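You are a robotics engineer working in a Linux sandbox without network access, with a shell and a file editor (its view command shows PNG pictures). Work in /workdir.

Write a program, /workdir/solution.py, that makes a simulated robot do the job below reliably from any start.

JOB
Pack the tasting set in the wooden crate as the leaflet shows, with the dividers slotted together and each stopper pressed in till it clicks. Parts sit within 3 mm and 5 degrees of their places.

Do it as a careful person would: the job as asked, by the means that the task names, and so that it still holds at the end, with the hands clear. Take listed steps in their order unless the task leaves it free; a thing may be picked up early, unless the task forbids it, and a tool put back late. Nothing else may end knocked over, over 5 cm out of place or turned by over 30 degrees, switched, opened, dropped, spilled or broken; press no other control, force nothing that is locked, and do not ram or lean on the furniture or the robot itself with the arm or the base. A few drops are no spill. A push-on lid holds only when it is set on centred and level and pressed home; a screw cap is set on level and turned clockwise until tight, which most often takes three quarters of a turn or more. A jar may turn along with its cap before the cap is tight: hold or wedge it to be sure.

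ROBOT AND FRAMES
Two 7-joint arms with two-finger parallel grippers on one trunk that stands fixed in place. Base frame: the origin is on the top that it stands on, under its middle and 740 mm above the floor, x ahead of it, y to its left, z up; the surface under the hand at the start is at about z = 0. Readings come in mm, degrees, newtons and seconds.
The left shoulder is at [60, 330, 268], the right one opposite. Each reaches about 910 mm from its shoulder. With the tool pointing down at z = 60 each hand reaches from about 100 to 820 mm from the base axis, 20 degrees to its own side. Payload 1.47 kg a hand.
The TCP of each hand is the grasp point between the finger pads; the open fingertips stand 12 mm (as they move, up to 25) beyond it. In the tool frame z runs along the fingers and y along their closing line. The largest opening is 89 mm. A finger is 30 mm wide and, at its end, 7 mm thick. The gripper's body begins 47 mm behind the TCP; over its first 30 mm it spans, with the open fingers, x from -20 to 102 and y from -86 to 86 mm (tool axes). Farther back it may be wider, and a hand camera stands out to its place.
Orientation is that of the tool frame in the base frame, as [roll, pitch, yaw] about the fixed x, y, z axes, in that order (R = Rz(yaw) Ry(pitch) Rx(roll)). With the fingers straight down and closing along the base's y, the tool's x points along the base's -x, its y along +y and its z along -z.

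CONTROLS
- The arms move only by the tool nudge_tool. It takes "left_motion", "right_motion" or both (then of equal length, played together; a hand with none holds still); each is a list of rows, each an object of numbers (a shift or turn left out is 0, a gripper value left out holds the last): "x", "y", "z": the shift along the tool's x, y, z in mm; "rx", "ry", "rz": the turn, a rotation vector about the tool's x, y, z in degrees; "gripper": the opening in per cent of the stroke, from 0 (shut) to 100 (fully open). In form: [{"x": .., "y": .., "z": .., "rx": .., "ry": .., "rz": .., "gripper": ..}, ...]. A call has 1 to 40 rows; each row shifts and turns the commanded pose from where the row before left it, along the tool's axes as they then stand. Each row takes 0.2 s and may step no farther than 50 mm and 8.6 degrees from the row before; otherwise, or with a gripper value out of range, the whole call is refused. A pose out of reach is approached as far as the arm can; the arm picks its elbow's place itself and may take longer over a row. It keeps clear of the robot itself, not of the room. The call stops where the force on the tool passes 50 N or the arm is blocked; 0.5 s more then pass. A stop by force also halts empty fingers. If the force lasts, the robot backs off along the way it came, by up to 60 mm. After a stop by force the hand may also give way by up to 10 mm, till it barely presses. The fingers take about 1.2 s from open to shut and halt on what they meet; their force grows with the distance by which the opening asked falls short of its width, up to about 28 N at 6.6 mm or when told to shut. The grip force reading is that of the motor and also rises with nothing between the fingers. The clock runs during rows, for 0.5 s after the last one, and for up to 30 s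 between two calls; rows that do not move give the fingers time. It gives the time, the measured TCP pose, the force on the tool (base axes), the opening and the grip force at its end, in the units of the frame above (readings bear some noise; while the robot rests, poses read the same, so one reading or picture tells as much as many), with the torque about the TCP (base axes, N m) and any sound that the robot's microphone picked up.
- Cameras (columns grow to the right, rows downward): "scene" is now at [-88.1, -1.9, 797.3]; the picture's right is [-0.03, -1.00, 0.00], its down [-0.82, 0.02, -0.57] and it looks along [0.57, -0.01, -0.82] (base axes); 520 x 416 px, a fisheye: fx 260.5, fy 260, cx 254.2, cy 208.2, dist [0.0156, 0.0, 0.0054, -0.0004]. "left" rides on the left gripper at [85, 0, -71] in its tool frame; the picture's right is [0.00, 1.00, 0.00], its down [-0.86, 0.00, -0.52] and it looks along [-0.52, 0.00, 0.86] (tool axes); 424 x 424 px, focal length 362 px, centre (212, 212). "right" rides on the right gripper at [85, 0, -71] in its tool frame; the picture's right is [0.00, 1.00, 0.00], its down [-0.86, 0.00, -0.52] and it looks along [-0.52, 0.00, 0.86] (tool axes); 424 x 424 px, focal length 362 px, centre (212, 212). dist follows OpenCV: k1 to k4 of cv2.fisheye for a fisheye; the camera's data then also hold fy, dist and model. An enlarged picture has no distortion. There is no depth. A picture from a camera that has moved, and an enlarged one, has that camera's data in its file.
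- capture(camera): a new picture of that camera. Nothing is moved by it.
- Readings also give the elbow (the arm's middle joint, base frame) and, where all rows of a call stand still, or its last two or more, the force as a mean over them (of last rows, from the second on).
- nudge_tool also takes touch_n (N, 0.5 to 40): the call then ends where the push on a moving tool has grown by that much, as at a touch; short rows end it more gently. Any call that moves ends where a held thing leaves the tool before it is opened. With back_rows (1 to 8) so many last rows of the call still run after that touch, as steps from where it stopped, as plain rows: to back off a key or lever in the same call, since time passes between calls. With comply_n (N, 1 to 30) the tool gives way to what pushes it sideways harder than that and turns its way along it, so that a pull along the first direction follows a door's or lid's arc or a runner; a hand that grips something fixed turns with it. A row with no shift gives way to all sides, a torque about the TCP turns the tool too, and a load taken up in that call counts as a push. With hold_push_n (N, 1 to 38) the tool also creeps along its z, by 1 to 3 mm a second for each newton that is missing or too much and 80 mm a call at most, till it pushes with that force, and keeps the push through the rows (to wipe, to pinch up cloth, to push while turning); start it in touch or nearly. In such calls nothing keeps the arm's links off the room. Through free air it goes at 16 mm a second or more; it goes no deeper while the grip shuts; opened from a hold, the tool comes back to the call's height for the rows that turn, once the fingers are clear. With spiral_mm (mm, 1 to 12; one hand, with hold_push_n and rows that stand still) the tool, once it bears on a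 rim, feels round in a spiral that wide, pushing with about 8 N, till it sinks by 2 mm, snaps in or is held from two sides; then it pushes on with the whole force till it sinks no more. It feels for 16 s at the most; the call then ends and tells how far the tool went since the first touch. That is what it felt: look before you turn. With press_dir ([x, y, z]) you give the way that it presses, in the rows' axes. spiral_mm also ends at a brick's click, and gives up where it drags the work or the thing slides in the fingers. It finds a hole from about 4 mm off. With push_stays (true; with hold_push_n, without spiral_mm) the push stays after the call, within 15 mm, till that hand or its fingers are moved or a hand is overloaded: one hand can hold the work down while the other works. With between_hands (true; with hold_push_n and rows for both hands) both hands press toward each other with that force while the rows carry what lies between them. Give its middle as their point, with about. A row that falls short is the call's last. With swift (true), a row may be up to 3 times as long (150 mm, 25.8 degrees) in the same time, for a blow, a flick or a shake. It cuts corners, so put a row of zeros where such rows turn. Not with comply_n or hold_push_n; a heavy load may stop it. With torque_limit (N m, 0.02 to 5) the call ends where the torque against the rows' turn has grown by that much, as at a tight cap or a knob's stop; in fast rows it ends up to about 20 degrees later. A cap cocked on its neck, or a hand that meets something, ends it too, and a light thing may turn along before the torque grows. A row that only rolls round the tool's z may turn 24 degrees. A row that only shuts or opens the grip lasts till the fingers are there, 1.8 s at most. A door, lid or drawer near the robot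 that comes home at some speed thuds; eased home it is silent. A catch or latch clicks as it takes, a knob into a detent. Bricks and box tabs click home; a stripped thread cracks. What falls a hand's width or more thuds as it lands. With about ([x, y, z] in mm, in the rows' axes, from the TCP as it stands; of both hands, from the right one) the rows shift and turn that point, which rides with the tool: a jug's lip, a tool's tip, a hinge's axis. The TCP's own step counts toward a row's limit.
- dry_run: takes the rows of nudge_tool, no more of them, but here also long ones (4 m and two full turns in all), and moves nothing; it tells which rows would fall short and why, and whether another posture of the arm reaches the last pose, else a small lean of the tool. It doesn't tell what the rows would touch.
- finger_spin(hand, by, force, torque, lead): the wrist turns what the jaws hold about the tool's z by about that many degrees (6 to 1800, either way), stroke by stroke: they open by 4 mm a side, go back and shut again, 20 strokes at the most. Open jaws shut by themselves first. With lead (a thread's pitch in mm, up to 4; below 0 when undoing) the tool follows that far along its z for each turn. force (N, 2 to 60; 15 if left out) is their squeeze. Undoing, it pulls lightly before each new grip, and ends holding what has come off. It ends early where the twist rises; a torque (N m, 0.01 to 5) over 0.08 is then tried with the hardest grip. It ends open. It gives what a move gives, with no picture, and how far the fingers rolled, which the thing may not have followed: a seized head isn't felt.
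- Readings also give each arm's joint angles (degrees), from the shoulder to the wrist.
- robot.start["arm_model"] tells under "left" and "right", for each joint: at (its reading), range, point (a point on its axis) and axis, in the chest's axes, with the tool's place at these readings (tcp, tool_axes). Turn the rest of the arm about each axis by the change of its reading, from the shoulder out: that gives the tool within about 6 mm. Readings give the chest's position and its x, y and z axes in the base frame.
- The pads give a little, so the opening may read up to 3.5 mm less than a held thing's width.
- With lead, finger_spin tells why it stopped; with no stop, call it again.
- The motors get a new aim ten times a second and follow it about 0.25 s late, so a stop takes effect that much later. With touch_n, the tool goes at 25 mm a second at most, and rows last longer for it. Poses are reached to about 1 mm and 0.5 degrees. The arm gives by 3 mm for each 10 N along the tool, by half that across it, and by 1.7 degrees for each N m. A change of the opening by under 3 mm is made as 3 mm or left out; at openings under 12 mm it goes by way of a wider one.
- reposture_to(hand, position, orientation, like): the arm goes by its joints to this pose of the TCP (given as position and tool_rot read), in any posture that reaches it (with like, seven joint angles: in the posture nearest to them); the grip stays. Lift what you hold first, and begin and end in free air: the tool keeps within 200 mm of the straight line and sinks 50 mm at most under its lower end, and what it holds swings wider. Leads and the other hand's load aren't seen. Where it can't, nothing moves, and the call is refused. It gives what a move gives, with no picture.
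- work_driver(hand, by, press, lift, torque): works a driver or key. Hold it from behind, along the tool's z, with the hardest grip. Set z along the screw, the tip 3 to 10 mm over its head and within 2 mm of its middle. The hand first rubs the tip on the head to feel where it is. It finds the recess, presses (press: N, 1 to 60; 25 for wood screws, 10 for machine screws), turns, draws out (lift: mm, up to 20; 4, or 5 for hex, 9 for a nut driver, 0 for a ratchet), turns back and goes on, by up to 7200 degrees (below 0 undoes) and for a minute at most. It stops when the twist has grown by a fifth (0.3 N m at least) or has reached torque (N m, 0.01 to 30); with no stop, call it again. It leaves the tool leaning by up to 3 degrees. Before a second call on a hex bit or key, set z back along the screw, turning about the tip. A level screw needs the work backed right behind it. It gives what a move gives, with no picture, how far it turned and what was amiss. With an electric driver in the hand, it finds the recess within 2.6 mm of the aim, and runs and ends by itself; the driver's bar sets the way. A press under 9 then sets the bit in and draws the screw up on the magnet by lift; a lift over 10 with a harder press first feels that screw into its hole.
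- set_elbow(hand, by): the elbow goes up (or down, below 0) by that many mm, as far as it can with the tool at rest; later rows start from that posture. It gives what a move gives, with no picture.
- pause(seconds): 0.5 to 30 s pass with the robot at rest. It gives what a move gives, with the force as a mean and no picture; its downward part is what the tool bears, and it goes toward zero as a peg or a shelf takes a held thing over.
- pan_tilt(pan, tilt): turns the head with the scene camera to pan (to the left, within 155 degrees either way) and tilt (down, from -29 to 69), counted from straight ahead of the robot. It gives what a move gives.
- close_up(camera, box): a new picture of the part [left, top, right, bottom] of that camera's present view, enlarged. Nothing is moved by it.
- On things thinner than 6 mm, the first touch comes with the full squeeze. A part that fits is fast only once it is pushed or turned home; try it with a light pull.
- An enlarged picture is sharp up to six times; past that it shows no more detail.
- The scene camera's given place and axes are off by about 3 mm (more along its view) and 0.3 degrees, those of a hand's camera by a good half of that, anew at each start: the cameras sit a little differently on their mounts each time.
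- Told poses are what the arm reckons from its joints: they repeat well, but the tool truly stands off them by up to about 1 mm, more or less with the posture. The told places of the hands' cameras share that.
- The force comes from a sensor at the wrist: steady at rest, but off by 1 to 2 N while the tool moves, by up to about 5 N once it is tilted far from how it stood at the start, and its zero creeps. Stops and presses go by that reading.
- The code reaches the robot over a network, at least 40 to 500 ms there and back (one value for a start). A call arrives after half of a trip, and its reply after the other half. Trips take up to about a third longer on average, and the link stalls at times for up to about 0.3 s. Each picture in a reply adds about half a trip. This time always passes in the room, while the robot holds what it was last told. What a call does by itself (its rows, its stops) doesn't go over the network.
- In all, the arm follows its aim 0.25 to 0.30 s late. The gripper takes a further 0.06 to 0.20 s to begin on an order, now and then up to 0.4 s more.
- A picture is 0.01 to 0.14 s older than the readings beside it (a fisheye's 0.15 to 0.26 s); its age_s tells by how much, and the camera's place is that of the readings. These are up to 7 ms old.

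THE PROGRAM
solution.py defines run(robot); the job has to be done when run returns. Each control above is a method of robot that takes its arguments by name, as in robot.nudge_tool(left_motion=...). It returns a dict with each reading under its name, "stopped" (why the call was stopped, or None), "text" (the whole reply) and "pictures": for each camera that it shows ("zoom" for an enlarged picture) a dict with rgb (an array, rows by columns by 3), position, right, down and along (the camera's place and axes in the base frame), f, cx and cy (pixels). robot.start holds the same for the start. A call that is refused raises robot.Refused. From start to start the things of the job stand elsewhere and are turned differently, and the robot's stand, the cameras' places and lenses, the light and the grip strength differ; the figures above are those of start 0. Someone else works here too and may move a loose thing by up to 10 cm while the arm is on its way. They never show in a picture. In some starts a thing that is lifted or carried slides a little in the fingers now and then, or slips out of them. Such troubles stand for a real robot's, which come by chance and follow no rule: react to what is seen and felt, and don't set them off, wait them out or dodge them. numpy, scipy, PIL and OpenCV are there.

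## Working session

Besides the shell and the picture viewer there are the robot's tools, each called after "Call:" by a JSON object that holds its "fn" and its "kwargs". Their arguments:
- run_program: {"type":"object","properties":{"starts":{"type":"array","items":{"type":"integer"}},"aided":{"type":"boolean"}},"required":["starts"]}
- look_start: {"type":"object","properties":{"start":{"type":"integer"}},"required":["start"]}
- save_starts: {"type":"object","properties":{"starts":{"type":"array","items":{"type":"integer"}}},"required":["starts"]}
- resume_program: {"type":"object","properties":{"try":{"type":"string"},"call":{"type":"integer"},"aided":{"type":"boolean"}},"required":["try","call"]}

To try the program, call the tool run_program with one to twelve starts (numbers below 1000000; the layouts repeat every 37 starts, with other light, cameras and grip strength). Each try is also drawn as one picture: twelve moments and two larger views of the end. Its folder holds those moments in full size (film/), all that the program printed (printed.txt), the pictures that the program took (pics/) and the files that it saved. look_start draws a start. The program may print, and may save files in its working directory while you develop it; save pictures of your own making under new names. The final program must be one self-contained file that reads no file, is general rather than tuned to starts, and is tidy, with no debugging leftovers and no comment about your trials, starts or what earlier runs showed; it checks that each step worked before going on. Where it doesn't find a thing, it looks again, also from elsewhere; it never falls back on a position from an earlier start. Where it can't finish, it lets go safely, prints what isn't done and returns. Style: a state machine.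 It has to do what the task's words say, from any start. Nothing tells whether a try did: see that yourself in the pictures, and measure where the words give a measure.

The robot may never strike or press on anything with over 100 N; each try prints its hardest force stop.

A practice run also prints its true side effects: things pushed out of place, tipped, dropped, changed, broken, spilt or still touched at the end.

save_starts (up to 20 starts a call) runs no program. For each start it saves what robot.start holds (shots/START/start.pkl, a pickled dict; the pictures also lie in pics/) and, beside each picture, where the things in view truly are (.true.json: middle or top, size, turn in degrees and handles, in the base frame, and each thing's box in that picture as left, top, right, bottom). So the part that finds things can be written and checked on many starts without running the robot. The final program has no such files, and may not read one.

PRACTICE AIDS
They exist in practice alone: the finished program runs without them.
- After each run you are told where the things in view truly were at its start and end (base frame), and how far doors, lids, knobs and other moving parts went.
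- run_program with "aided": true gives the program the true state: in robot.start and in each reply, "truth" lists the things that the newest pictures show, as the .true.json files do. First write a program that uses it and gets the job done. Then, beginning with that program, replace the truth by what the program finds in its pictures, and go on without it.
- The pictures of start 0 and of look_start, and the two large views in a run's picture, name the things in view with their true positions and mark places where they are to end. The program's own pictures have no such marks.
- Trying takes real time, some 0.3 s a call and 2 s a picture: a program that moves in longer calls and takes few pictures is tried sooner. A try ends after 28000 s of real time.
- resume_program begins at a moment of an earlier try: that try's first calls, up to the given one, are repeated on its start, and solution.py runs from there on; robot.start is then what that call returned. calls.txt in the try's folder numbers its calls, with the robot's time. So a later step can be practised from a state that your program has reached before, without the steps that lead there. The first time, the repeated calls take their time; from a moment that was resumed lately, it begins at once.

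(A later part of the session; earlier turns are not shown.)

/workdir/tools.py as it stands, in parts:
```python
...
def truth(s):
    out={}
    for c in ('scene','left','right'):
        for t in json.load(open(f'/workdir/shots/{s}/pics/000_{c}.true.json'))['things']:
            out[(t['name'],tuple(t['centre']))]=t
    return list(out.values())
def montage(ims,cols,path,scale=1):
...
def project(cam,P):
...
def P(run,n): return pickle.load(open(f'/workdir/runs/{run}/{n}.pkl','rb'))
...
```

Call:
{"fn": "run_program", "kwargs": {"starts": [37,40,42,44,47,48,55,56,57,58,63,65], "aided": true}}

```text
start 37: the program ran to its end; ended at 30 s after 19 calls; force stops 0; side effects: none; picture: runs/009_start37/film.png
truly, at the start (base frame, mm): wooden crate middle [315.0, 130.0, 35.0], turned -90.0 degrees; long divider middle [355.0, 398.0, 32.0], turned -90.0 degrees; long divider middle [395.0, 398.0, 32.0], turned -90.0 degrees; short divider middle [235.0, 390.0, 32.0], turned -90.0 degrees; short divider middle [275.0, 390.0, 32.0], turned -90.0 degrees; short divider middle [315.0, 390.0, 32.0], turned -90.0 degrees; blue bottle middle [309.0, -264.0, 57.0], turned 121.0 degrees; blue shot glass middle [180.0, -100.0, 39.0], turned -58.0 degrees; blue shot glass middle [272.0, -108.0, 39.0], turned -18.0 degrees; blue shot glass middle [363.0, -172.0, 39.0], turned -92.0 degrees; green bottle middle [383.0, -264.0, 57.0], turned -151.0 degrees; green shot glass middle [77.0, -59.0, 30.0], turned 83.0 degrees; green shot glass middle [314.0, -35.0, 39.0], turned 107.0 degrees; green shot glass middle [394.0, -106.0, 39.0], turned 90.0 degrees; orange bottle middle [232.0, -249.0, 57.0], turned -92.0 degrees; orange shot glass middle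 [394.0, -42.0, 39.0], turned 90.0 degrees
truly, at the end (base frame, mm): wooden crate middle [315.0, 130.0, 35.0], turned -90.0 degrees; long divider middle [355.0, 398.0, 32.0], turned -90.0 degrees; long divider middle [395.0, 398.0, 32.0], turned -90.0 degrees; short divider middle [235.0, 390.0, 32.0], turned -90.0 degrees; short divider middle [275.0, 390.0, 32.0], turned -90.0 degrees; short divider middle [315.0, 390.0, 32.0], turned -90.0 degrees; blue bottle middle [309.0, -264.0, 57.0], turned 121.0 degrees; blue shot glass middle [180.0, -100.0, 39.0], turned -58.0 degrees; blue shot glass middle [272.0, -108.0, 39.0], turned -18.0 degrees; blue shot glass middle [363.0, -172.0, 39.0], turned -92.0 degrees; green bottle middle [383.0, -264.0, 57.0], turned -151.0 degrees; green shot glass middle [77.0, -59.0, 30.0], turned 83.0 degrees; green shot glass middle [314.0, -35.0, 39.0], turned 107.0 degrees; green shot glass middle [394.0, -106.0, 39.0], turned 90.0 degrees; orange bottle middle [232.0, -249.0, 57.0], turned -92.0 degrees; orange shot glass middle [394.0, -42.0, 39.0], turned 90.0 degrees
[[36.7, -26.2, 4.5, 138.7, 7.4, 63.8, -52.2], [-17.1, -39.7, 4.2, 131.0, 2.6, 88.7, -73.8]]

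start 40: the program ran to its end; ended at 31 s after 19 calls; force stops 0; side effects: none; picture: runs/009_start40/film.png
truly, at the start (base frame, mm): wooden crate middle [365.0, 30.0, 35.0], turned -90.0 degrees; long divider middle [405.0, 298.0, 32.0], turned -90.0 degrees; long divider middle [445.0, 298.0, 32.0], turned -90.0 degrees; short divider middle [285.0, 290.0, 32.0], turned -90.0 degrees; short divider middle [325.0, 290.0, 32.0], turned -90.0 degrees; short divider middle [365.0, 290.0, 32.0], turned -90.0 degrees; blue bottle middle [357.0, -334.0, 57.0], turned 90.0 degrees; blue shot glass middle [136.0, -164.0, 30.0], turned -175.0 degrees; blue shot glass middle [357.0, -206.0, 39.0], turned 90.0 degrees; blue shot glass middle [418.0, -340.0, 39.0], turned -174.0 degrees; green bottle middle [496.0, -338.0, 57.0], turned 46.0 degrees; green shot glass middle [164.0, -211.0, 20.0], turned 96.0 degrees; green shot glass middle [357.0, -142.0, 39.0], turned 90.0 degrees; green shot glass middle [562.0, -257.0, 20.0], turned -72.0 degrees; orange bottle middle [290.0, -359.0, 57.0], turned 109.0 degrees; orange shot glass middle [445.0, -166.0, 39.0], turned -112.0 degrees
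truly, at the end (base frame, mm): wooden crate middle [365.0, 30.0, 35.0], turned -90.0 degrees; long divider middle [405.0, 298.0, 32.0], turned -90.0 degrees; long divider middle [445.0, 298.0, 32.0], turned -90.0 degrees; short divider middle [285.0, 290.0, 32.0], turned -90.0 degrees; short divider middle [325.0, 290.0, 32.0], turned -90.0 degrees; short divider middle [365.0, 290.0, 32.0], turned -90.0 degrees; blue bottle middle [357.0, -334.0, 57.0], turned 90.0 degrees; blue shot glass middle [136.0, -164.0, 30.0], turned -175.0 degrees; blue shot glass middle [357.0, -206.0, 39.0], turned 90.0 degrees; blue shot glass middle [418.0, -340.0, 39.0], turned -174.0 degrees; green bottle middle [496.0, -338.0, 57.0], turned 46.0 degrees; green shot glass middle [164.0, -211.0, 20.0], turned 96.0 degrees; green shot glass middle [357.0, -142.0, 39.0], turned 90.0 degrees; green shot glass middle [562.0, -257.0, 20.0], turned -72.0 degrees; orange bottle middle [290.0, -359.0, 57.0], turned 109.0 degrees; orange shot glass middle [445.0, -166.0, 39.0], turned -112.0 degrees
[[25.7, -5.7, 20.6, 119.9, 7.3, 61.1, -46.9], [3.4, -40.1, -9.1, 130.7, -5.9, 89.1, -63.4]]

start 42: the program ran to its end; ended at 30 s after 19 calls; force stops 0; side effects: none; picture: runs/009_start42/film.png
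truly, at the start (base frame, mm): wooden crate middle [365.0, 130.0, 35.0], turned -90.0 degrees; long divider middle [405.0, 398.0, 32.0], turned -90.0 degrees; long divider middle [445.0, 398.0, 32.0], turned -90.0 degrees; short divider middle [285.0, 390.0, 32.0], turned -90.0 degrees; short divider middle [325.0, 390.0, 32.0], turned -90.0 degrees; short divider middle [365.0, 390.0, 32.0], turned -90.0 degrees; blue bottle middle [357.0, -234.0, 57.0], turned 90.0 degrees; blue shot glass middle [270.0, -42.0, 39.0], turned 90.0 degrees; blue shot glass middle [357.0, -106.0, 39.0], turned 90.0 degrees; blue shot glass middle [444.0, -170.0, 39.0], turned 90.0 degrees; green bottle middle [570.0, -253.0, 22.0], turned 87.0 degrees; green shot glass middle [110.0, -215.0, 30.0], turned -9.0 degrees; green shot glass middle [357.0, -42.0, 39.0], turned 90.0 degrees; green shot glass middle [444.0, -106.0, 39.0], turned 90.0 degrees; orange bottle middle [294.0, -187.0, 57.0], turned -67.0 degrees; orange shot glass middle [444.0, -42.0, 39.0], turned 90.0 degrees
truly, at the end (base frame, mm): wooden crate middle [365.0, 130.0, 35.0], turned -90.0 degrees; long divider middle [405.0, 398.0, 32.0], turned -90.0 degrees; long divider middle [445.0, 398.0, 32.0], turned -90.0 degrees; short divider middle [285.0, 390.0, 32.0], turned -90.0 degrees; short divider middle [325.0, 390.0, 32.0], turned -90.0 degrees; short divider middle [365.0, 390.0, 32.0], turned -90.0 degrees; blue bottle middle [357.0, -234.0, 57.0], turned 90.0 degrees; blue shot glass middle [270.0, -42.0, 39.0], turned 90.0 degrees; blue shot glass middle [357.0, -106.0, 39.0], turned 90.0 degrees; blue shot glass middle [444.0, -170.0, 39.0], turned 90.0 degrees; green bottle middle [570.0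, -253.0, 22.0], turned 87.0 degrees; green shot glass middle [110.0, -215.0, 30.0], turned -9.0 degrees; green shot glass middle [357.0, -42.0, 39.0], turned 90.0 degrees; green shot glass middle [444.0, -106.0, 39.0], turned 90.0 degrees; orange bottle middle [294.0, -187.0, 57.0], turned -67.0 degrees; orange shot glass middle [444.0, -42.0, 39.0], turned 90.0 degrees
[[71.7, -21.5, -31.1, 132.0, -7.1, 62.8, -45.2], [-14.3, -39.5, 2.4, 130.8, 1.7, 88.6, -72.4]]

start 44: the program ran to its end; ended at 33 s after 19 calls; force stops 0; side effects: none; picture: runs/009_start44/film.png
truly, at the start (base frame, mm): wooden crate middle [365.0, 130.0, 35.0], turned -90.0 degrees; long divider middle [405.0, 398.0, 32.0], turned -90.0 degrees; long divider middle [445.0, 398.0, 32.0], turned -90.0 degrees; short divider middle [285.0, 390.0, 32.0], turned -90.0 degrees; short divider middle [325.0, 390.0, 32.0], turned -90.0 degrees; short divider middle [365.0, 390.0, 32.0], turned -90.0 degrees; blue bottle middle [411.0, -350.0, 24.0], turned 172.0 degrees; blue shot glass middle [117.0, -103.0, 30.0], turned 41.0 degrees; blue shot glass middle [357.0, -106.0, 39.0], turned 90.0 degrees; blue shot glass middle [444.0, -170.0, 39.0], turned 90.0 degrees; green bottle middle [494.0, -254.0, 57.0], turned -121.0 degrees; green shot glass middle [260.0, -188.0, 39.0], turned -90.0 degrees; green shot glass middle [357.0, -42.0, 39.0], turned 90.0 degrees; green shot glass middle [560.0, -143.0, 20.0], turned 89.0 degrees; orange bottle middle [206.0, -340.0, 22.0], turned 175.0 degrees; orange shot glass middle [444.0, -42.0, 39.0], turned 90.0 degrees
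truly, at the end (base frame, mm): wooden crate middle [365.0, 130.0, 35.0], turned -90.0 degrees; long divider middle [405.0, 398.0, 32.0], turned -90.0 degrees; long divider middle [445.0, 398.0, 32.0], turned -90.0 degrees; short divider middle [285.0, 390.0, 32.0], turned -90.0 degrees; short divider middle [325.0, 390.0, 32.0], turned -90.0 degrees; short divider middle [365.0, 390.0, 32.0], turned -90.0 degrees; blue bottle middle [411.0, -350.0, 24.0], turned 172.0 degrees; blue shot glass middle [117.0, -103.0, 30.0], turned 41.0 degrees; blue shot glass middle [357.0, -106.0, 39.0], turned 90.0 degrees; blue shot glass middle [444.0, -170.0, 39.0], turned 90.0 degrees; green bottle middle [494.0, -254.0, 57.0], turned -121.0 degrees; green shot glass middle [260.0, -188.0, 39.0], turned -90.0 degrees; green shot glass middle [357.0, -42.0, 39.0], turned 90.0 degrees; green shot glass middle [560.0, -143.0, 20.0], turned 89.0 degrees; orange bottle middle [206.0, -340.0, 22.0], turned 175.0 degrees; orange shot glass middle [444.0, -42.0, 39.0], turned 90.0 degrees
[[67.7, -20.9, -27.6, 132.5, -5.8, 62.1, -46.0], [-14.1, -39.6, 2.3, 130.9, 1.4, 88.5, -72.4]]

start 47: the program ran to its end; ended at 32 s after 19 calls; force stops 0; side effects: none; picture: runs/009_start47/film.png
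truly, at the start (base frame, mm): wooden crate middle [315.0, 80.0, 35.0], turned -90.0 degrees; long divider middle [355.0, 348.0, 32.0], turned -90.0 degrees; long divider middle [395.0, 348.0, 32.0], turned -90.0 degrees; short divider middle [235.0, 340.0, 32.0], turned -90.0 degrees; short divider middle [275.0, 340.0, 32.0], turned -90.0 degrees; short divider middle [315.0, 340.0, 32.0], turned -90.0 degrees; blue bottle middle [327.0, -394.0, 27.0], turned -176.0 degrees; blue shot glass middle [83.0, -116.0, 30.0], turned -94.0 degrees; blue shot glass middle [307.0, -156.0, 39.0], turned 90.0 degrees; blue shot glass middle [518.0, -299.0, 20.0], turned -76.0 degrees; green bottle middle [394.0, -284.0, 57.0], turned 90.0 degrees; green shot glass middle [184.0, -101.0, 39.0], turned 178.0 degrees; green shot glass middle [307.0, -92.0, 39.0], turned 90.0 degrees; green shot glass middle [394.0, -156.0, 39.0], turned 90.0 degrees; orange bottle middle [220.0, -284.0, 57.0], turned 90.0 degrees; orange shot glass middle [394.0, -92.0, 39.0], turned 90.0 degrees
truly, at the end (base frame, mm): wooden crate middle [315.0, 80.0, 35.0], turned -90.0 degrees; long divider middle [355.0, 348.0, 32.0], turned -90.0 degrees; long divider middle [395.0, 348.0, 32.0], turned -90.0 degrees; short divider middle [235.0, 340.0, 32.0], turned -90.0 degrees; short divider middle [275.0, 340.0, 32.0], turned -90.0 degrees; short divider middle [315.0, 340.0, 32.0], turned -90.0 degrees; blue bottle middle [327.0, -394.0, 27.0], turned -176.0 degrees; blue shot glass middle [83.0, -116.0, 30.0], turned -94.0 degrees; blue shot glass middle [307.0, -156.0, 39.0], turned 90.0 degrees; blue shot glass middle [518.0, -299.0, 20.0], turned -76.0 degrees; green bottle middle [394.0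, -284.0, 57.0], turned 90.0 degrees; green shot glass middle [184.0, -101.0, 39.0], turned 178.0 degrees; green shot glass middle [307.0, -92.0, 39.0], turned 90.0 degrees; green shot glass middle [394.0, -156.0, 39.0], turned 90.0 degrees; orange bottle middle [220.0, -284.0, 57.0], turned 90.0 degrees; orange shot glass middle [394.0, -92.0, 39.0], turned 90.0 degrees
[[39.8, -19.3, 6.8, 133.1, 7.7, 61.8, -47.1], [4.0, -40.2, -9.6, 130.8, -6.0, 89.0, -63.3]]

start 48: the program ran to its end; ended at 32 s after 19 calls; force stops 0; side effects: none; picture: runs/009_start48/film.png
truly, at the start (base frame, mm): wooden crate middle [365.0, 30.0, 35.0], turned -90.0 degrees; long divider middle [405.0, 298.0, 32.0], turned -90.0 degrees; long divider middle [445.0, 298.0, 32.0], turned -90.0 degrees; short divider middle [285.0, 290.0, 32.0], turned -90.0 degrees; short divider middle [325.0, 290.0, 32.0], turned -90.0 degrees; short divider middle [365.0, 290.0, 32.0], turned -90.0 degrees; blue bottle middle [374.0, -443.0, 25.0], turned 11.0 degrees; blue shot glass middle [178.0, -163.0, 30.0], turned 145.0 degrees; blue shot glass middle [357.0, -206.0, 39.0], turned 90.0 degrees; blue shot glass middle [556.0, -272.0, 20.0], turned -91.0 degrees; green bottle middle [441.0, -366.0, 57.0], turned 173.0 degrees; green shot glass middle [207.0, -327.0, 39.0], turned 179.0 degrees; green shot glass middle [332.0, -136.0, 39.0], turned -168.0 degrees; green shot glass middle [444.0, -206.0, 39.0], turned 90.0 degrees; orange bottle middle [298.0, -447.0, 26.0], turned -176.0 degrees; orange shot glass middle [421.0, -137.0, 39.0], turned 153.0 degrees
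truly, at the end (base frame, mm): wooden crate middle [365.0, 30.0, 35.0], turned -90.0 degrees; long divider middle [405.0, 298.0, 32.0], turned -90.0 degrees; long divider middle [445.0, 298.0, 32.0], turned -90.0 degrees; short divider middle [285.0, 290.0, 32.0], turned -90.0 degrees; short divider middle [325.0, 290.0, 32.0], turned -90.0 degrees; short divider middle [365.0, 290.0, 32.0], turned -90.0 degrees; blue bottle middle [374.0, -443.0, 25.0], turned 11.0 degrees; blue shot glass middle [178.0, -163.0, 30.0], turned 145.0 degrees; blue shot glass middle [357.0, -206.0, 39.0], turned 90.0 degrees; blue shot glass middle [556.0, -272.0, 20.0], turned -91.0 degrees; green bottle middle [441.0, -366.0, 57.0], turned 173.0 degrees; green shot glass middle [207.0, -327.0, 39.0], turned 179.0 degrees; green shot glass middle [332.0, -136.0, 39.0], turned -168.0 degrees; green shot glass middle [444.0, -206.0, 39.0], turned 90.0 degrees; orange bottle middle [298.0, -447.0, 26.0], turned -176.0 degrees; orange shot glass middle [421.0, -137.0, 39.0], turned 153.0 degrees
[[25.2, -5.4, 21.3, 119.5, 7.0, 61.5, -46.6], [3.6, -40.0, -9.3, 130.7, -6.0, 89.1, -63.2]]

start 55: the program ran to its end; ended at 31 s after 19 calls; force stops 0; side effects: none; picture: runs/009_start55/film.png
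truly, at the start (base frame, mm): wooden crate middle [365.0, 30.0, 35.0], turned -90.0 degrees; long divider middle [405.0, 298.0, 32.0], turned -90.0 degrees; long divider middle [445.0, 298.0, 32.0], turned -90.0 degrees; short divider middle [285.0, 290.0, 32.0], turned -90.0 degrees; short divider middle [325.0, 290.0, 32.0], turned -90.0 degrees; short divider middle [365.0, 290.0, 32.0], turned -90.0 degrees; blue bottle middle [326.0, -432.0, 29.0], turned -13.0 degrees; blue shot glass middle [262.0, -183.0, 39.0], turned 128.0 degrees; blue shot glass middle [502.0, -244.0, 39.0], turned 84.0 degrees; blue shot glass middle [556.0, -342.0, 20.0], turned 72.0 degrees; green bottle middle [466.0, -444.0, 22.0], turned -179.0 degrees; green shot glass middle [245.0, -283.0, 39.0], turned -4.0 degrees; green shot glass middle [357.0, -142.0, 39.0], turned 90.0 degrees; green shot glass middle [444.0, -206.0, 39.0], turned 90.0 degrees; orange bottle middle [186.0, -436.0, 22.0], turned 164.0 degrees; orange shot glass middle [444.0, -142.0, 39.0], turned 90.0 degrees
truly, at the end (base frame, mm): wooden crate middle [365.0, 30.0, 35.0], turned -90.0 degrees; long divider middle [405.0, 298.0, 32.0], turned -90.0 degrees; long divider middle [445.0, 298.0, 32.0], turned -90.0 degrees; short divider middle [285.0, 290.0, 32.0], turned -90.0 degrees; short divider middle [325.0, 290.0, 32.0], turned -90.0 degrees; short divider middle [365.0, 290.0, 32.0], turned -90.0 degrees; blue bottle middle [326.0, -432.0, 29.0], turned -13.0 degrees; blue shot glass middle [262.0, -183.0, 39.0], turned 128.0 degrees; blue shot glass middle [502.0, -244.0, 39.0], turned 84.0 degrees; blue shot glass middle [556.0, -342.0, 20.0], turned 72.0 degrees; green bottle middle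 [466.0, -444.0, 22.0], turned -179.0 degrees; green shot glass middle [245.0, -283.0, 39.0], turned -4.0 degrees; green shot glass middle [357.0, -142.0, 39.0], turned 90.0 degrees; green shot glass middle [444.0, -206.0, 39.0], turned 90.0 degrees; orange bottle middle [186.0, -436.0, 22.0], turned 164.0 degrees; orange shot glass middle [444.0, -142.0, 39.0], turned 90.0 degrees
[[27.0, -5.7, 19.5, 120.0, 7.0, 61.1, -46.7], [4.8, -40.1, -10.1, 130.6, -6.4, 89.3, -62.9]]

start 56: the program ran to its end; ended at 36 s after 19 calls; force stops 0; side effects: none; picture: runs/009_start56/film.png
truly, at the start (base frame, mm): wooden crate middle [365.0, 30.0, 35.0], turned -90.0 degrees; long divider middle [405.0, 298.0, 32.0], turned -90.0 degrees; long divider middle [445.0, 298.0, 32.0], turned -90.0 degrees; short divider middle [285.0, 290.0, 32.0], turned -90.0 degrees; short divider middle [325.0, 290.0, 32.0], turned -90.0 degrees; short divider middle [365.0, 290.0, 32.0], turned -90.0 degrees; blue bottle middle [357.0, -334.0, 57.0], turned 90.0 degrees; blue shot glass middle [121.0, -190.0, 30.0], turned 136.0 degrees; blue shot glass middle [334.0, -263.0, 39.0], turned 97.0 degrees; blue shot glass middle [474.0, -299.0, 39.0], turned 164.0 degrees; green bottle middle [497.0, -427.0, 22.0], turned 3.0 degrees; green shot glass middle [173.0, -214.0, 20.0], turned 74.0 degrees; green shot glass middle [357.0, -142.0, 39.0], turned 90.0 degrees; green shot glass middle [503.0, -229.0, 39.0], turned -89.0 degrees; orange bottle middle [272.0, -426.0, 22.0], turned 177.0 degrees; orange shot glass middle [444.0, -142.0, 39.0], turned 90.0 degrees
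truly, at the end (base frame, mm): wooden crate middle [365.0, 30.0, 35.0], turned -90.0 degrees; long divider middle [405.0, 298.0, 32.0], turned -90.0 degrees; long divider middle [445.0, 298.0, 32.0], turned -90.0 degrees; short divider middle [285.0, 290.0, 32.0], turned -90.0 degrees; short divider middle [325.0, 290.0, 32.0], turned -90.0 degrees; short divider middle [365.0, 290.0, 32.0], turned -90.0 degrees; blue bottle middle [357.0, -334.0, 57.0], turned 90.0 degrees; blue shot glass middle [121.0, -190.0, 30.0], turned 136.0 degrees; blue shot glass middle [334.0, -263.0, 39.0], turned 97.0 degrees; blue shot glass middle [474.0, -299.0, 39.0], turned 164.0 degrees; green bottle middle [497.0, -427.0, 22.0], turned 3.0 degrees; green shot glass middle [173.0, -214.0, 20.0], turned 74.0 degrees; green shot glass middle [357.0, -142.0, 39.0], turned 90.0 degrees; green shot glass middle [503.0, -229.0, 39.0], turned -89.0 degrees; orange bottle middle [272.0, -426.0, 22.0], turned 177.0 degrees; orange shot glass middle [444.0, -142.0, 39.0], turned 90.0 degrees
[[50.3, -5.2, -3.2, 119.8, 4.7, 61.1, -45.0], [-3.9, -39.6, -4.3, 130.9, -2.9, 88.7, -67.0]]

start 57: the program ran to its end; ended at 30 s after 19 calls; force stops 0; side effects: none; picture: runs/009_start57/film.png
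truly, at the start (base frame, mm): wooden crate middle [365.0, 130.0, 35.0], turned -90.0 degrees; long divider middle [405.0, 398.0, 32.0], turned -90.0 degrees; long divider middle [445.0, 398.0, 32.0], turned -90.0 degrees; short divider middle [285.0, 390.0, 32.0], turned -90.0 degrees; short divider middle [325.0, 390.0, 32.0], turned -90.0 degrees; short divider middle [365.0, 390.0, 32.0], turned -90.0 degrees; blue bottle middle [404.0, -269.0, 57.0], turned -106.0 degrees; blue shot glass middle [249.0, -169.0, 39.0], turned 179.0 degrees; blue shot glass middle [357.0, -106.0, 39.0], turned 90.0 degrees; blue shot glass middle [444.0, -170.0, 39.0], turned 90.0 degrees; green bottle middle [481.0, -238.0, 57.0], turned -117.0 degrees; green shot glass middle [157.0, -68.0, 30.0], turned -56.0 degrees; green shot glass middle [357.0, -42.0, 39.0], turned 90.0 degrees; green shot glass middle [484.0, -111.0, 39.0], turned 170.0 degrees; orange bottle middle [143.0, -221.0, 22.0], turned -100.0 degrees; orange shot glass middle [421.0, -45.0, 39.0], turned -151.0 degrees
truly, at the end (base frame, mm): wooden crate middle [365.0, 130.0, 35.0], turned -90.0 degrees; long divider middle [405.0, 398.0, 32.0], turned -90.0 degrees; long divider middle [445.0, 398.0, 32.0], turned -90.0 degrees; short divider middle [285.0, 390.0, 32.0], turned -90.0 degrees; short divider middle [325.0, 390.0, 32.0], turned -90.0 degrees; short divider middle [365.0, 390.0, 32.0], turned -90.0 degrees; blue bottle middle [404.0, -269.0, 57.0], turned -106.0 degrees; blue shot glass middle [249.0, -169.0, 39.0], turned 179.0 degrees; blue shot glass middle [357.0, -106.0, 39.0], turned 90.0 degrees; blue shot glass middle [444.0, -170.0, 39.0], turned 90.0 degrees; green bottle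 middle [481.0, -238.0, 57.0], turned -117.0 degrees; green shot glass middle [157.0, -68.0, 30.0], turned -56.0 degrees; green shot glass middle [357.0, -42.0, 39.0], turned 90.0 degrees; green shot glass middle [484.0, -111.0, 39.0], turned 170.0 degrees; orange bottle middle [143.0, -221.0, 22.0], turned -100.0 degrees; orange shot glass middle [421.0, -45.0, 39.0], turned -151.0 degrees
[[62.1, -19.9, -22.6, 132.3, -3.3, 62.3, -48.1], [-16.2, -39.8, 3.7, 131.1, 2.2, 88.5, -73.3]]

start 58: the program ran to its end; ended at 33 s after 19 calls; force stops 0; side effects: none; picture: runs/009_start58/film.png
truly, at the start (base frame, mm): wooden crate middle [315.0, -20.0, 35.0], turned -90.0 degrees; long divider middle [355.0, 248.0, 32.0], turned -90.0 degrees; long divider middle [395.0, 248.0, 32.0], turned -90.0 degrees; short divider middle [235.0, 240.0, 32.0], turned -90.0 degrees; short divider middle [275.0, 240.0, 32.0], turned -90.0 degrees; short divider middle [315.0, 240.0, 32.0], turned -90.0 degrees; blue bottle middle [516.0, -291.0, 22.0], turned 96.0 degrees; blue shot glass middle [92.0, -212.0, 30.0], turned -120.0 degrees; blue shot glass middle [307.0, -256.0, 39.0], turned 90.0 degrees; blue shot glass middle [396.0, -402.0, 39.0], turned -108.0 degrees; green bottle middle [515.0, -383.0, 22.0], turned 87.0 degrees; green shot glass middle [212.0, -340.0, 39.0], turned -19.0 degrees; green shot glass middle [261.0, -189.0, 39.0], turned -138.0 degrees; green shot glass middle [394.0, -256.0, 39.0], turned 90.0 degrees; orange bottle middle [214.0, -477.0, 22.0], turned -2.0 degrees; orange shot glass middle [394.0, -192.0, 39.0], turned 90.0 degrees
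truly, at the end (base frame, mm): wooden crate middle [315.0, -20.0, 35.0], turned -90.0 degrees; long divider middle [355.0, 248.0, 32.0], turned -90.0 degrees; long divider middle [395.0, 248.0, 32.0], turned -90.0 degrees; short divider middle [235.0, 240.0, 32.0], turned -90.0 degrees; short divider middle [275.0, 240.0, 32.0], turned -90.0 degrees; short divider middle [315.0, 240.0, 32.0], turned -90.0 degrees; blue bottle middle [516.0, -291.0, 22.0], turned 96.0 degrees; blue shot glass middle [92.0, -212.0, 30.0], turned -120.0 degrees; blue shot glass middle [307.0, -256.0, 39.0], turned 90.0 degrees; blue shot glass middle [396.0, -402.0, 39.0], turned -108.0 degrees; green bottle middle [515.0, -383.0, 22.0], turned 87.0 degrees; green shot glass middle [212.0, -340.0, 39.0], turned -19.0 degrees; green shot glass middle [261.0, -189.0, 39.0], turned -138.0 degrees; green shot glass middle [394.0, -256.0, 39.0], turned 90.0 degrees; orange bottle middle [214.0, -477.0, 22.0], turned -2.0 degrees; orange shot glass middle [394.0, -192.0, 39.0], turned 90.0 degrees
[[14.2, -5.1, 40.6, 118.3, 7.9, 60.7, -38.9], [1.2, -39.7, -7.7, 130.6, -4.9, 89.0, -64.3]]

start 63: the program ran to its end; ended at 30 s after 19 calls; force stops 0; side effects: none; picture: runs/009_start63/film.png
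truly, at the start (base frame, mm): wooden crate middle [365.0, 30.0, 35.0], turned -90.0 degrees; long divider middle [405.0, 298.0, 32.0], turned -90.0 degrees; long divider middle [445.0, 298.0, 32.0], turned -90.0 degrees; short divider middle [285.0, 290.0, 32.0], turned -90.0 degrees; short divider middle [325.0, 290.0, 32.0], turned -90.0 degrees; short divider middle [365.0, 290.0, 32.0], turned -90.0 degrees; blue bottle middle [566.0, -343.0, 22.0], turned 93.0 degrees; blue shot glass middle [182.0, -194.0, 34.0], turned 76.0 degrees; blue shot glass middle [357.0, -206.0, 39.0], turned 90.0 degrees; blue shot glass middle [444.0, -270.0, 39.0], turned 90.0 degrees; green bottle middle [431.0, -345.0, 57.0], turned 110.0 degrees; green shot glass middle [270.0, -270.0, 39.0], turned 90.0 degrees; green shot glass middle [357.0, -142.0, 39.0], turned 90.0 degrees; green shot glass middle [444.0, -206.0, 39.0], turned 90.0 degrees; orange bottle middle [270.0, -334.0, 57.0], turned 90.0 degrees; orange shot glass middle [444.0, -142.0, 39.0], turned 90.0 degrees
truly, at the end (base frame, mm): wooden crate middle [365.0, 30.0, 35.0], turned -90.0 degrees; long divider middle [405.0, 298.0, 32.0], turned -90.0 degrees; long divider middle [445.0, 298.0, 32.0], turned -90.0 degrees; short divider middle [285.0, 290.0, 32.0], turned -90.0 degrees; short divider middle [325.0, 290.0, 32.0], turned -90.0 degrees; short divider middle [365.0, 290.0, 32.0], turned -90.0 degrees; blue bottle middle [566.0, -343.0, 22.0], turned 93.0 degrees; blue shot glass middle [182.0, -194.0, 34.0], turned 76.0 degrees; blue shot glass middle [357.0, -206.0, 39.0], turned 90.0 degrees; blue shot glass middle [444.0, -270.0, 39.0], turned 90.0 degrees; green bottle middle [431.0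, -345.0, 57.0], turned 110.0 degrees; green shot glass middle [270.0, -270.0, 39.0], turned 90.0 degrees; green shot glass middle [357.0, -142.0, 39.0], turned 90.0 degrees; green shot glass middle [444.0, -206.0, 39.0], turned 90.0 degrees; orange bottle middle [270.0, -334.0, 57.0], turned 90.0 degrees; orange shot glass middle [444.0, -142.0, 39.0], turned 90.0 degrees
[[51.1, -5.4, -3.9, 120.1, 4.4, 60.8, -44.7], [-3.6, -39.5, -4.4, 130.6, -3.1, 89.0, -66.8]]

start 65: the program ran to its end; ended at 36 s after 19 calls; force stops 0; side effects: none; picture: runs/009_start65/film.png
truly, at the start (base frame, mm): wooden crate middle [365.0, 150.0, 35.0], turned 0.0 degrees; long divider middle [405.0, 398.0, 32.0], turned -90.0 degrees; long divider middle [445.0, 398.0, 32.0], turned -90.0 degrees; short divider middle [285.0, 390.0, 32.0], turned -90.0 degrees; short divider middle [325.0, 390.0, 32.0], turned -90.0 degrees; short divider middle [365.0, 390.0, 32.0], turned -90.0 degrees; blue bottle middle [382.0, -257.0, 57.0], turned 169.0 degrees; blue shot glass middle [134.0, -57.0, 30.0], turned -173.0 degrees; blue shot glass middle [385.0, -104.0, 39.0], turned -81.0 degrees; blue shot glass middle [445.0, -320.0, 19.0], turned -9.0 degrees; green bottle middle [562.0, -177.0, 22.0], turned 93.0 degrees; green shot glass middle [156.0, -141.0, 30.0], turned 149.0 degrees; green shot glass middle [357.0, -42.0, 39.0], turned 90.0 degrees; green shot glass middle [444.0, -106.0, 39.0], turned 90.0 degrees; orange bottle middle [142.0, -241.0, 48.0], turned -115.0 degrees; orange shot glass middle [444.0, -42.0, 39.0], turned 90.0 degrees
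truly, at the end (base frame, mm): wooden crate middle [365.0, 150.0, 35.0], turned 0.0 degrees; long divider middle [405.0, 398.0, 32.0], turned -90.0 degrees; long divider middle [445.0, 398.0, 32.0], turned -90.0 degrees; short divider middle [285.0, 390.0, 32.0], turned -90.0 degrees; short divider middle [325.0, 390.0, 32.0], turned -90.0 degrees; short divider middle [365.0, 390.0, 32.0], turned -90.0 degrees; blue bottle middle [382.0, -257.0, 57.0], turned 169.0 degrees; blue shot glass middle [134.0, -57.0, 30.0], turned -173.0 degrees; blue shot glass middle [385.0, -104.0, 39.0], turned -81.0 degrees; blue shot glass middle [445.0, -320.0, 19.0], turned -9.0 degrees; green bottle middle [562.0, -177.0, 22.0], turned 93.0 degrees; green shot glass middle [156.0, -141.0, 30.0], turned 149.0 degrees; green shot glass middle [357.0, -42.0, 39.0], turned 90.0 degrees; green shot glass middle [444.0, -106.0, 39.0], turned 90.0 degrees; orange bottle middle [142.0, -241.0, 48.0], turned -115.0 degrees; orange shot glass middle [444.0, -42.0, 39.0], turned 90.0 degrees
[[70.0, -25.0, -31.3, 134.5, -9.1, 63.2, -45.8], [-29.2, -40.6, 12.0, 130.6, 7.7, 89.5, -80.1]]
```

```bash
cd /workdir; ls runs
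```

```text
002_start1
004_start0
005_start28
006_start0
007_start0
008_start3
009_start37
009_start40
009_start42
009_start44
009_start47
009_start48
009_start55
009_start56
009_start57
009_start58
009_start63
009_start65
```

```bash
cd /workdir
python3 -c "
from tools import *
r='009_start55'
montage([cv2.resize(P(r,n)['rgb'],(480,480)) for n in ('SL','SR','A','B','C','D','R','K')],4,'tmp/m.png',1)
"
```

```text
(no output)
```

View /workdir/tmp/m.png

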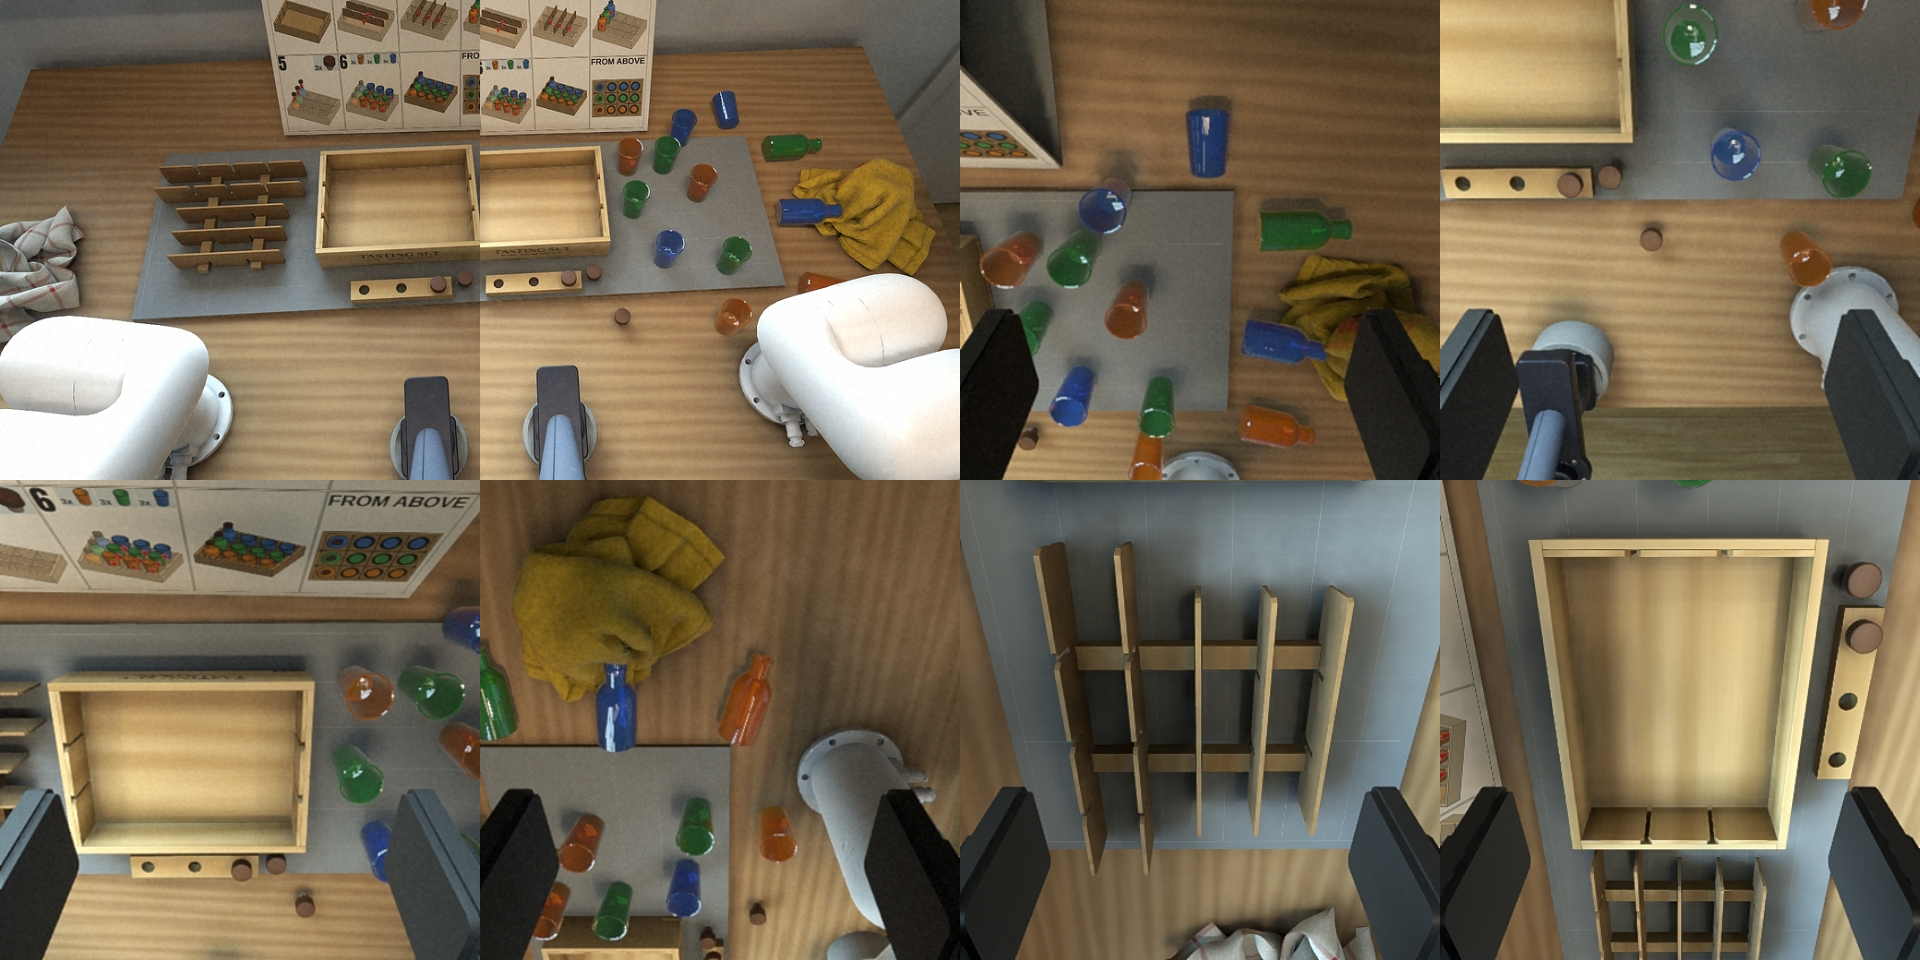

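```bash
cd /workdir
cat >> tools.py <<'E'
STARTS=[37,40,42,44,47,48,55,56,57,58,63,65]
def alltruth(s):
    out={}
    for n in ('A','B','C','D','SR','SL','K','R'):
        for t in P('009_start%d'%s,n)['truth']:
            c=np.array(t['centre'])
            if not any(u['name']==t['name'] and np.linalg.norm(c-u['centre'])<5 for u in out.values()): out[len(out)]=t
    return list(out.values())
E
cat > tmp/col.py <<'E'
import sys; sys.path.insert(0,'/workdir')
from tools import *
ims=[]
for norm in (0,1):
  im=np.full((800,900,3),255,np.uint8)
  def dot(f,c,r=1): cv2.circle(im,(int(400+f[0]*330),int(300-f[1]*230)),r,c,-1)
  for s in STARTS:
    T=alltruth(s); cr=np.array([t for t in T if 'crate' in t['name']][0]['centre'])
    if norm==0: print(s,len(T),[(t['centre'],t['size'],t['tilt']) for t in T if 'stopper' in t['name']])
    for n in ('SR','A','B','C','D'):
        cam=P('009_start%d'%s,n); rgb=cv2.GaussianBlur(cam['rgb'].astype(np.float32),(0,0),1.0)+4
        L=np.log(rgb); F=np.dstack([L[...,0]-L[...,1],L[...,2]-L[...,1]]); H=rgb.shape[0]
        def samp(pts):
            uv=project(cam,pts).round().astype(int); ok=(uv>0).all(1)&(uv<H).all(1)
            if n!='SR': ok&=(uv[:,1]<265)|(abs(uv[:,0]-212)<110)
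            return F[uv[ok,1],uv[ok,0]]
        rng=np.random.default_rng(0)
        m=(F[...,0]>0.1)&(F[...,0]<0.5)&(F[...,1]<-.15)&(F[...,1]>-.8)
        off=np.median(F[m],0)-[.3,-.42] if norm else 0
        for f in F[rng.integers(0,H,400),rng.integers(0,H,400)]: dot(f-off,(170,170,170))
        for t in T:
            c={'blu':(0,0,255),'gre':(0,160,0),'ora':(255,100,0),'cor':(0,0,0)}.get(t['name'][:3])
            if c:
                for f in samp(np.array(t['centre'])+rng.uniform(-1,1,(5,3))*(9 if c!=(0,0,0) else 2)+([0,0,10] if c==(0,0,0) else 0)): dot(f-off,c)
  for a in np.arange(-1,1.6,.5):
    cv2.putText(im,'%.1f'%a,(int(400+a*330),790),0,.5,(0,0,0)); 
  for a in np.arange(-2,1.6,.5): cv2.putText(im,'%.1f'%a,(0,int(300-a*230)),0,.5,(0,0,0))
  ims.append(im)
montage(ims,2,'tmp/m.png',.85)
E
python3 tmp/col.py
```

```text
37 16 []
40 16 []
42 16 []
44 16 []
47 16 []
48 16 []
55 16 []
56 16 []
57 16 []
58 16 []
63 16 []
65 16 []
```

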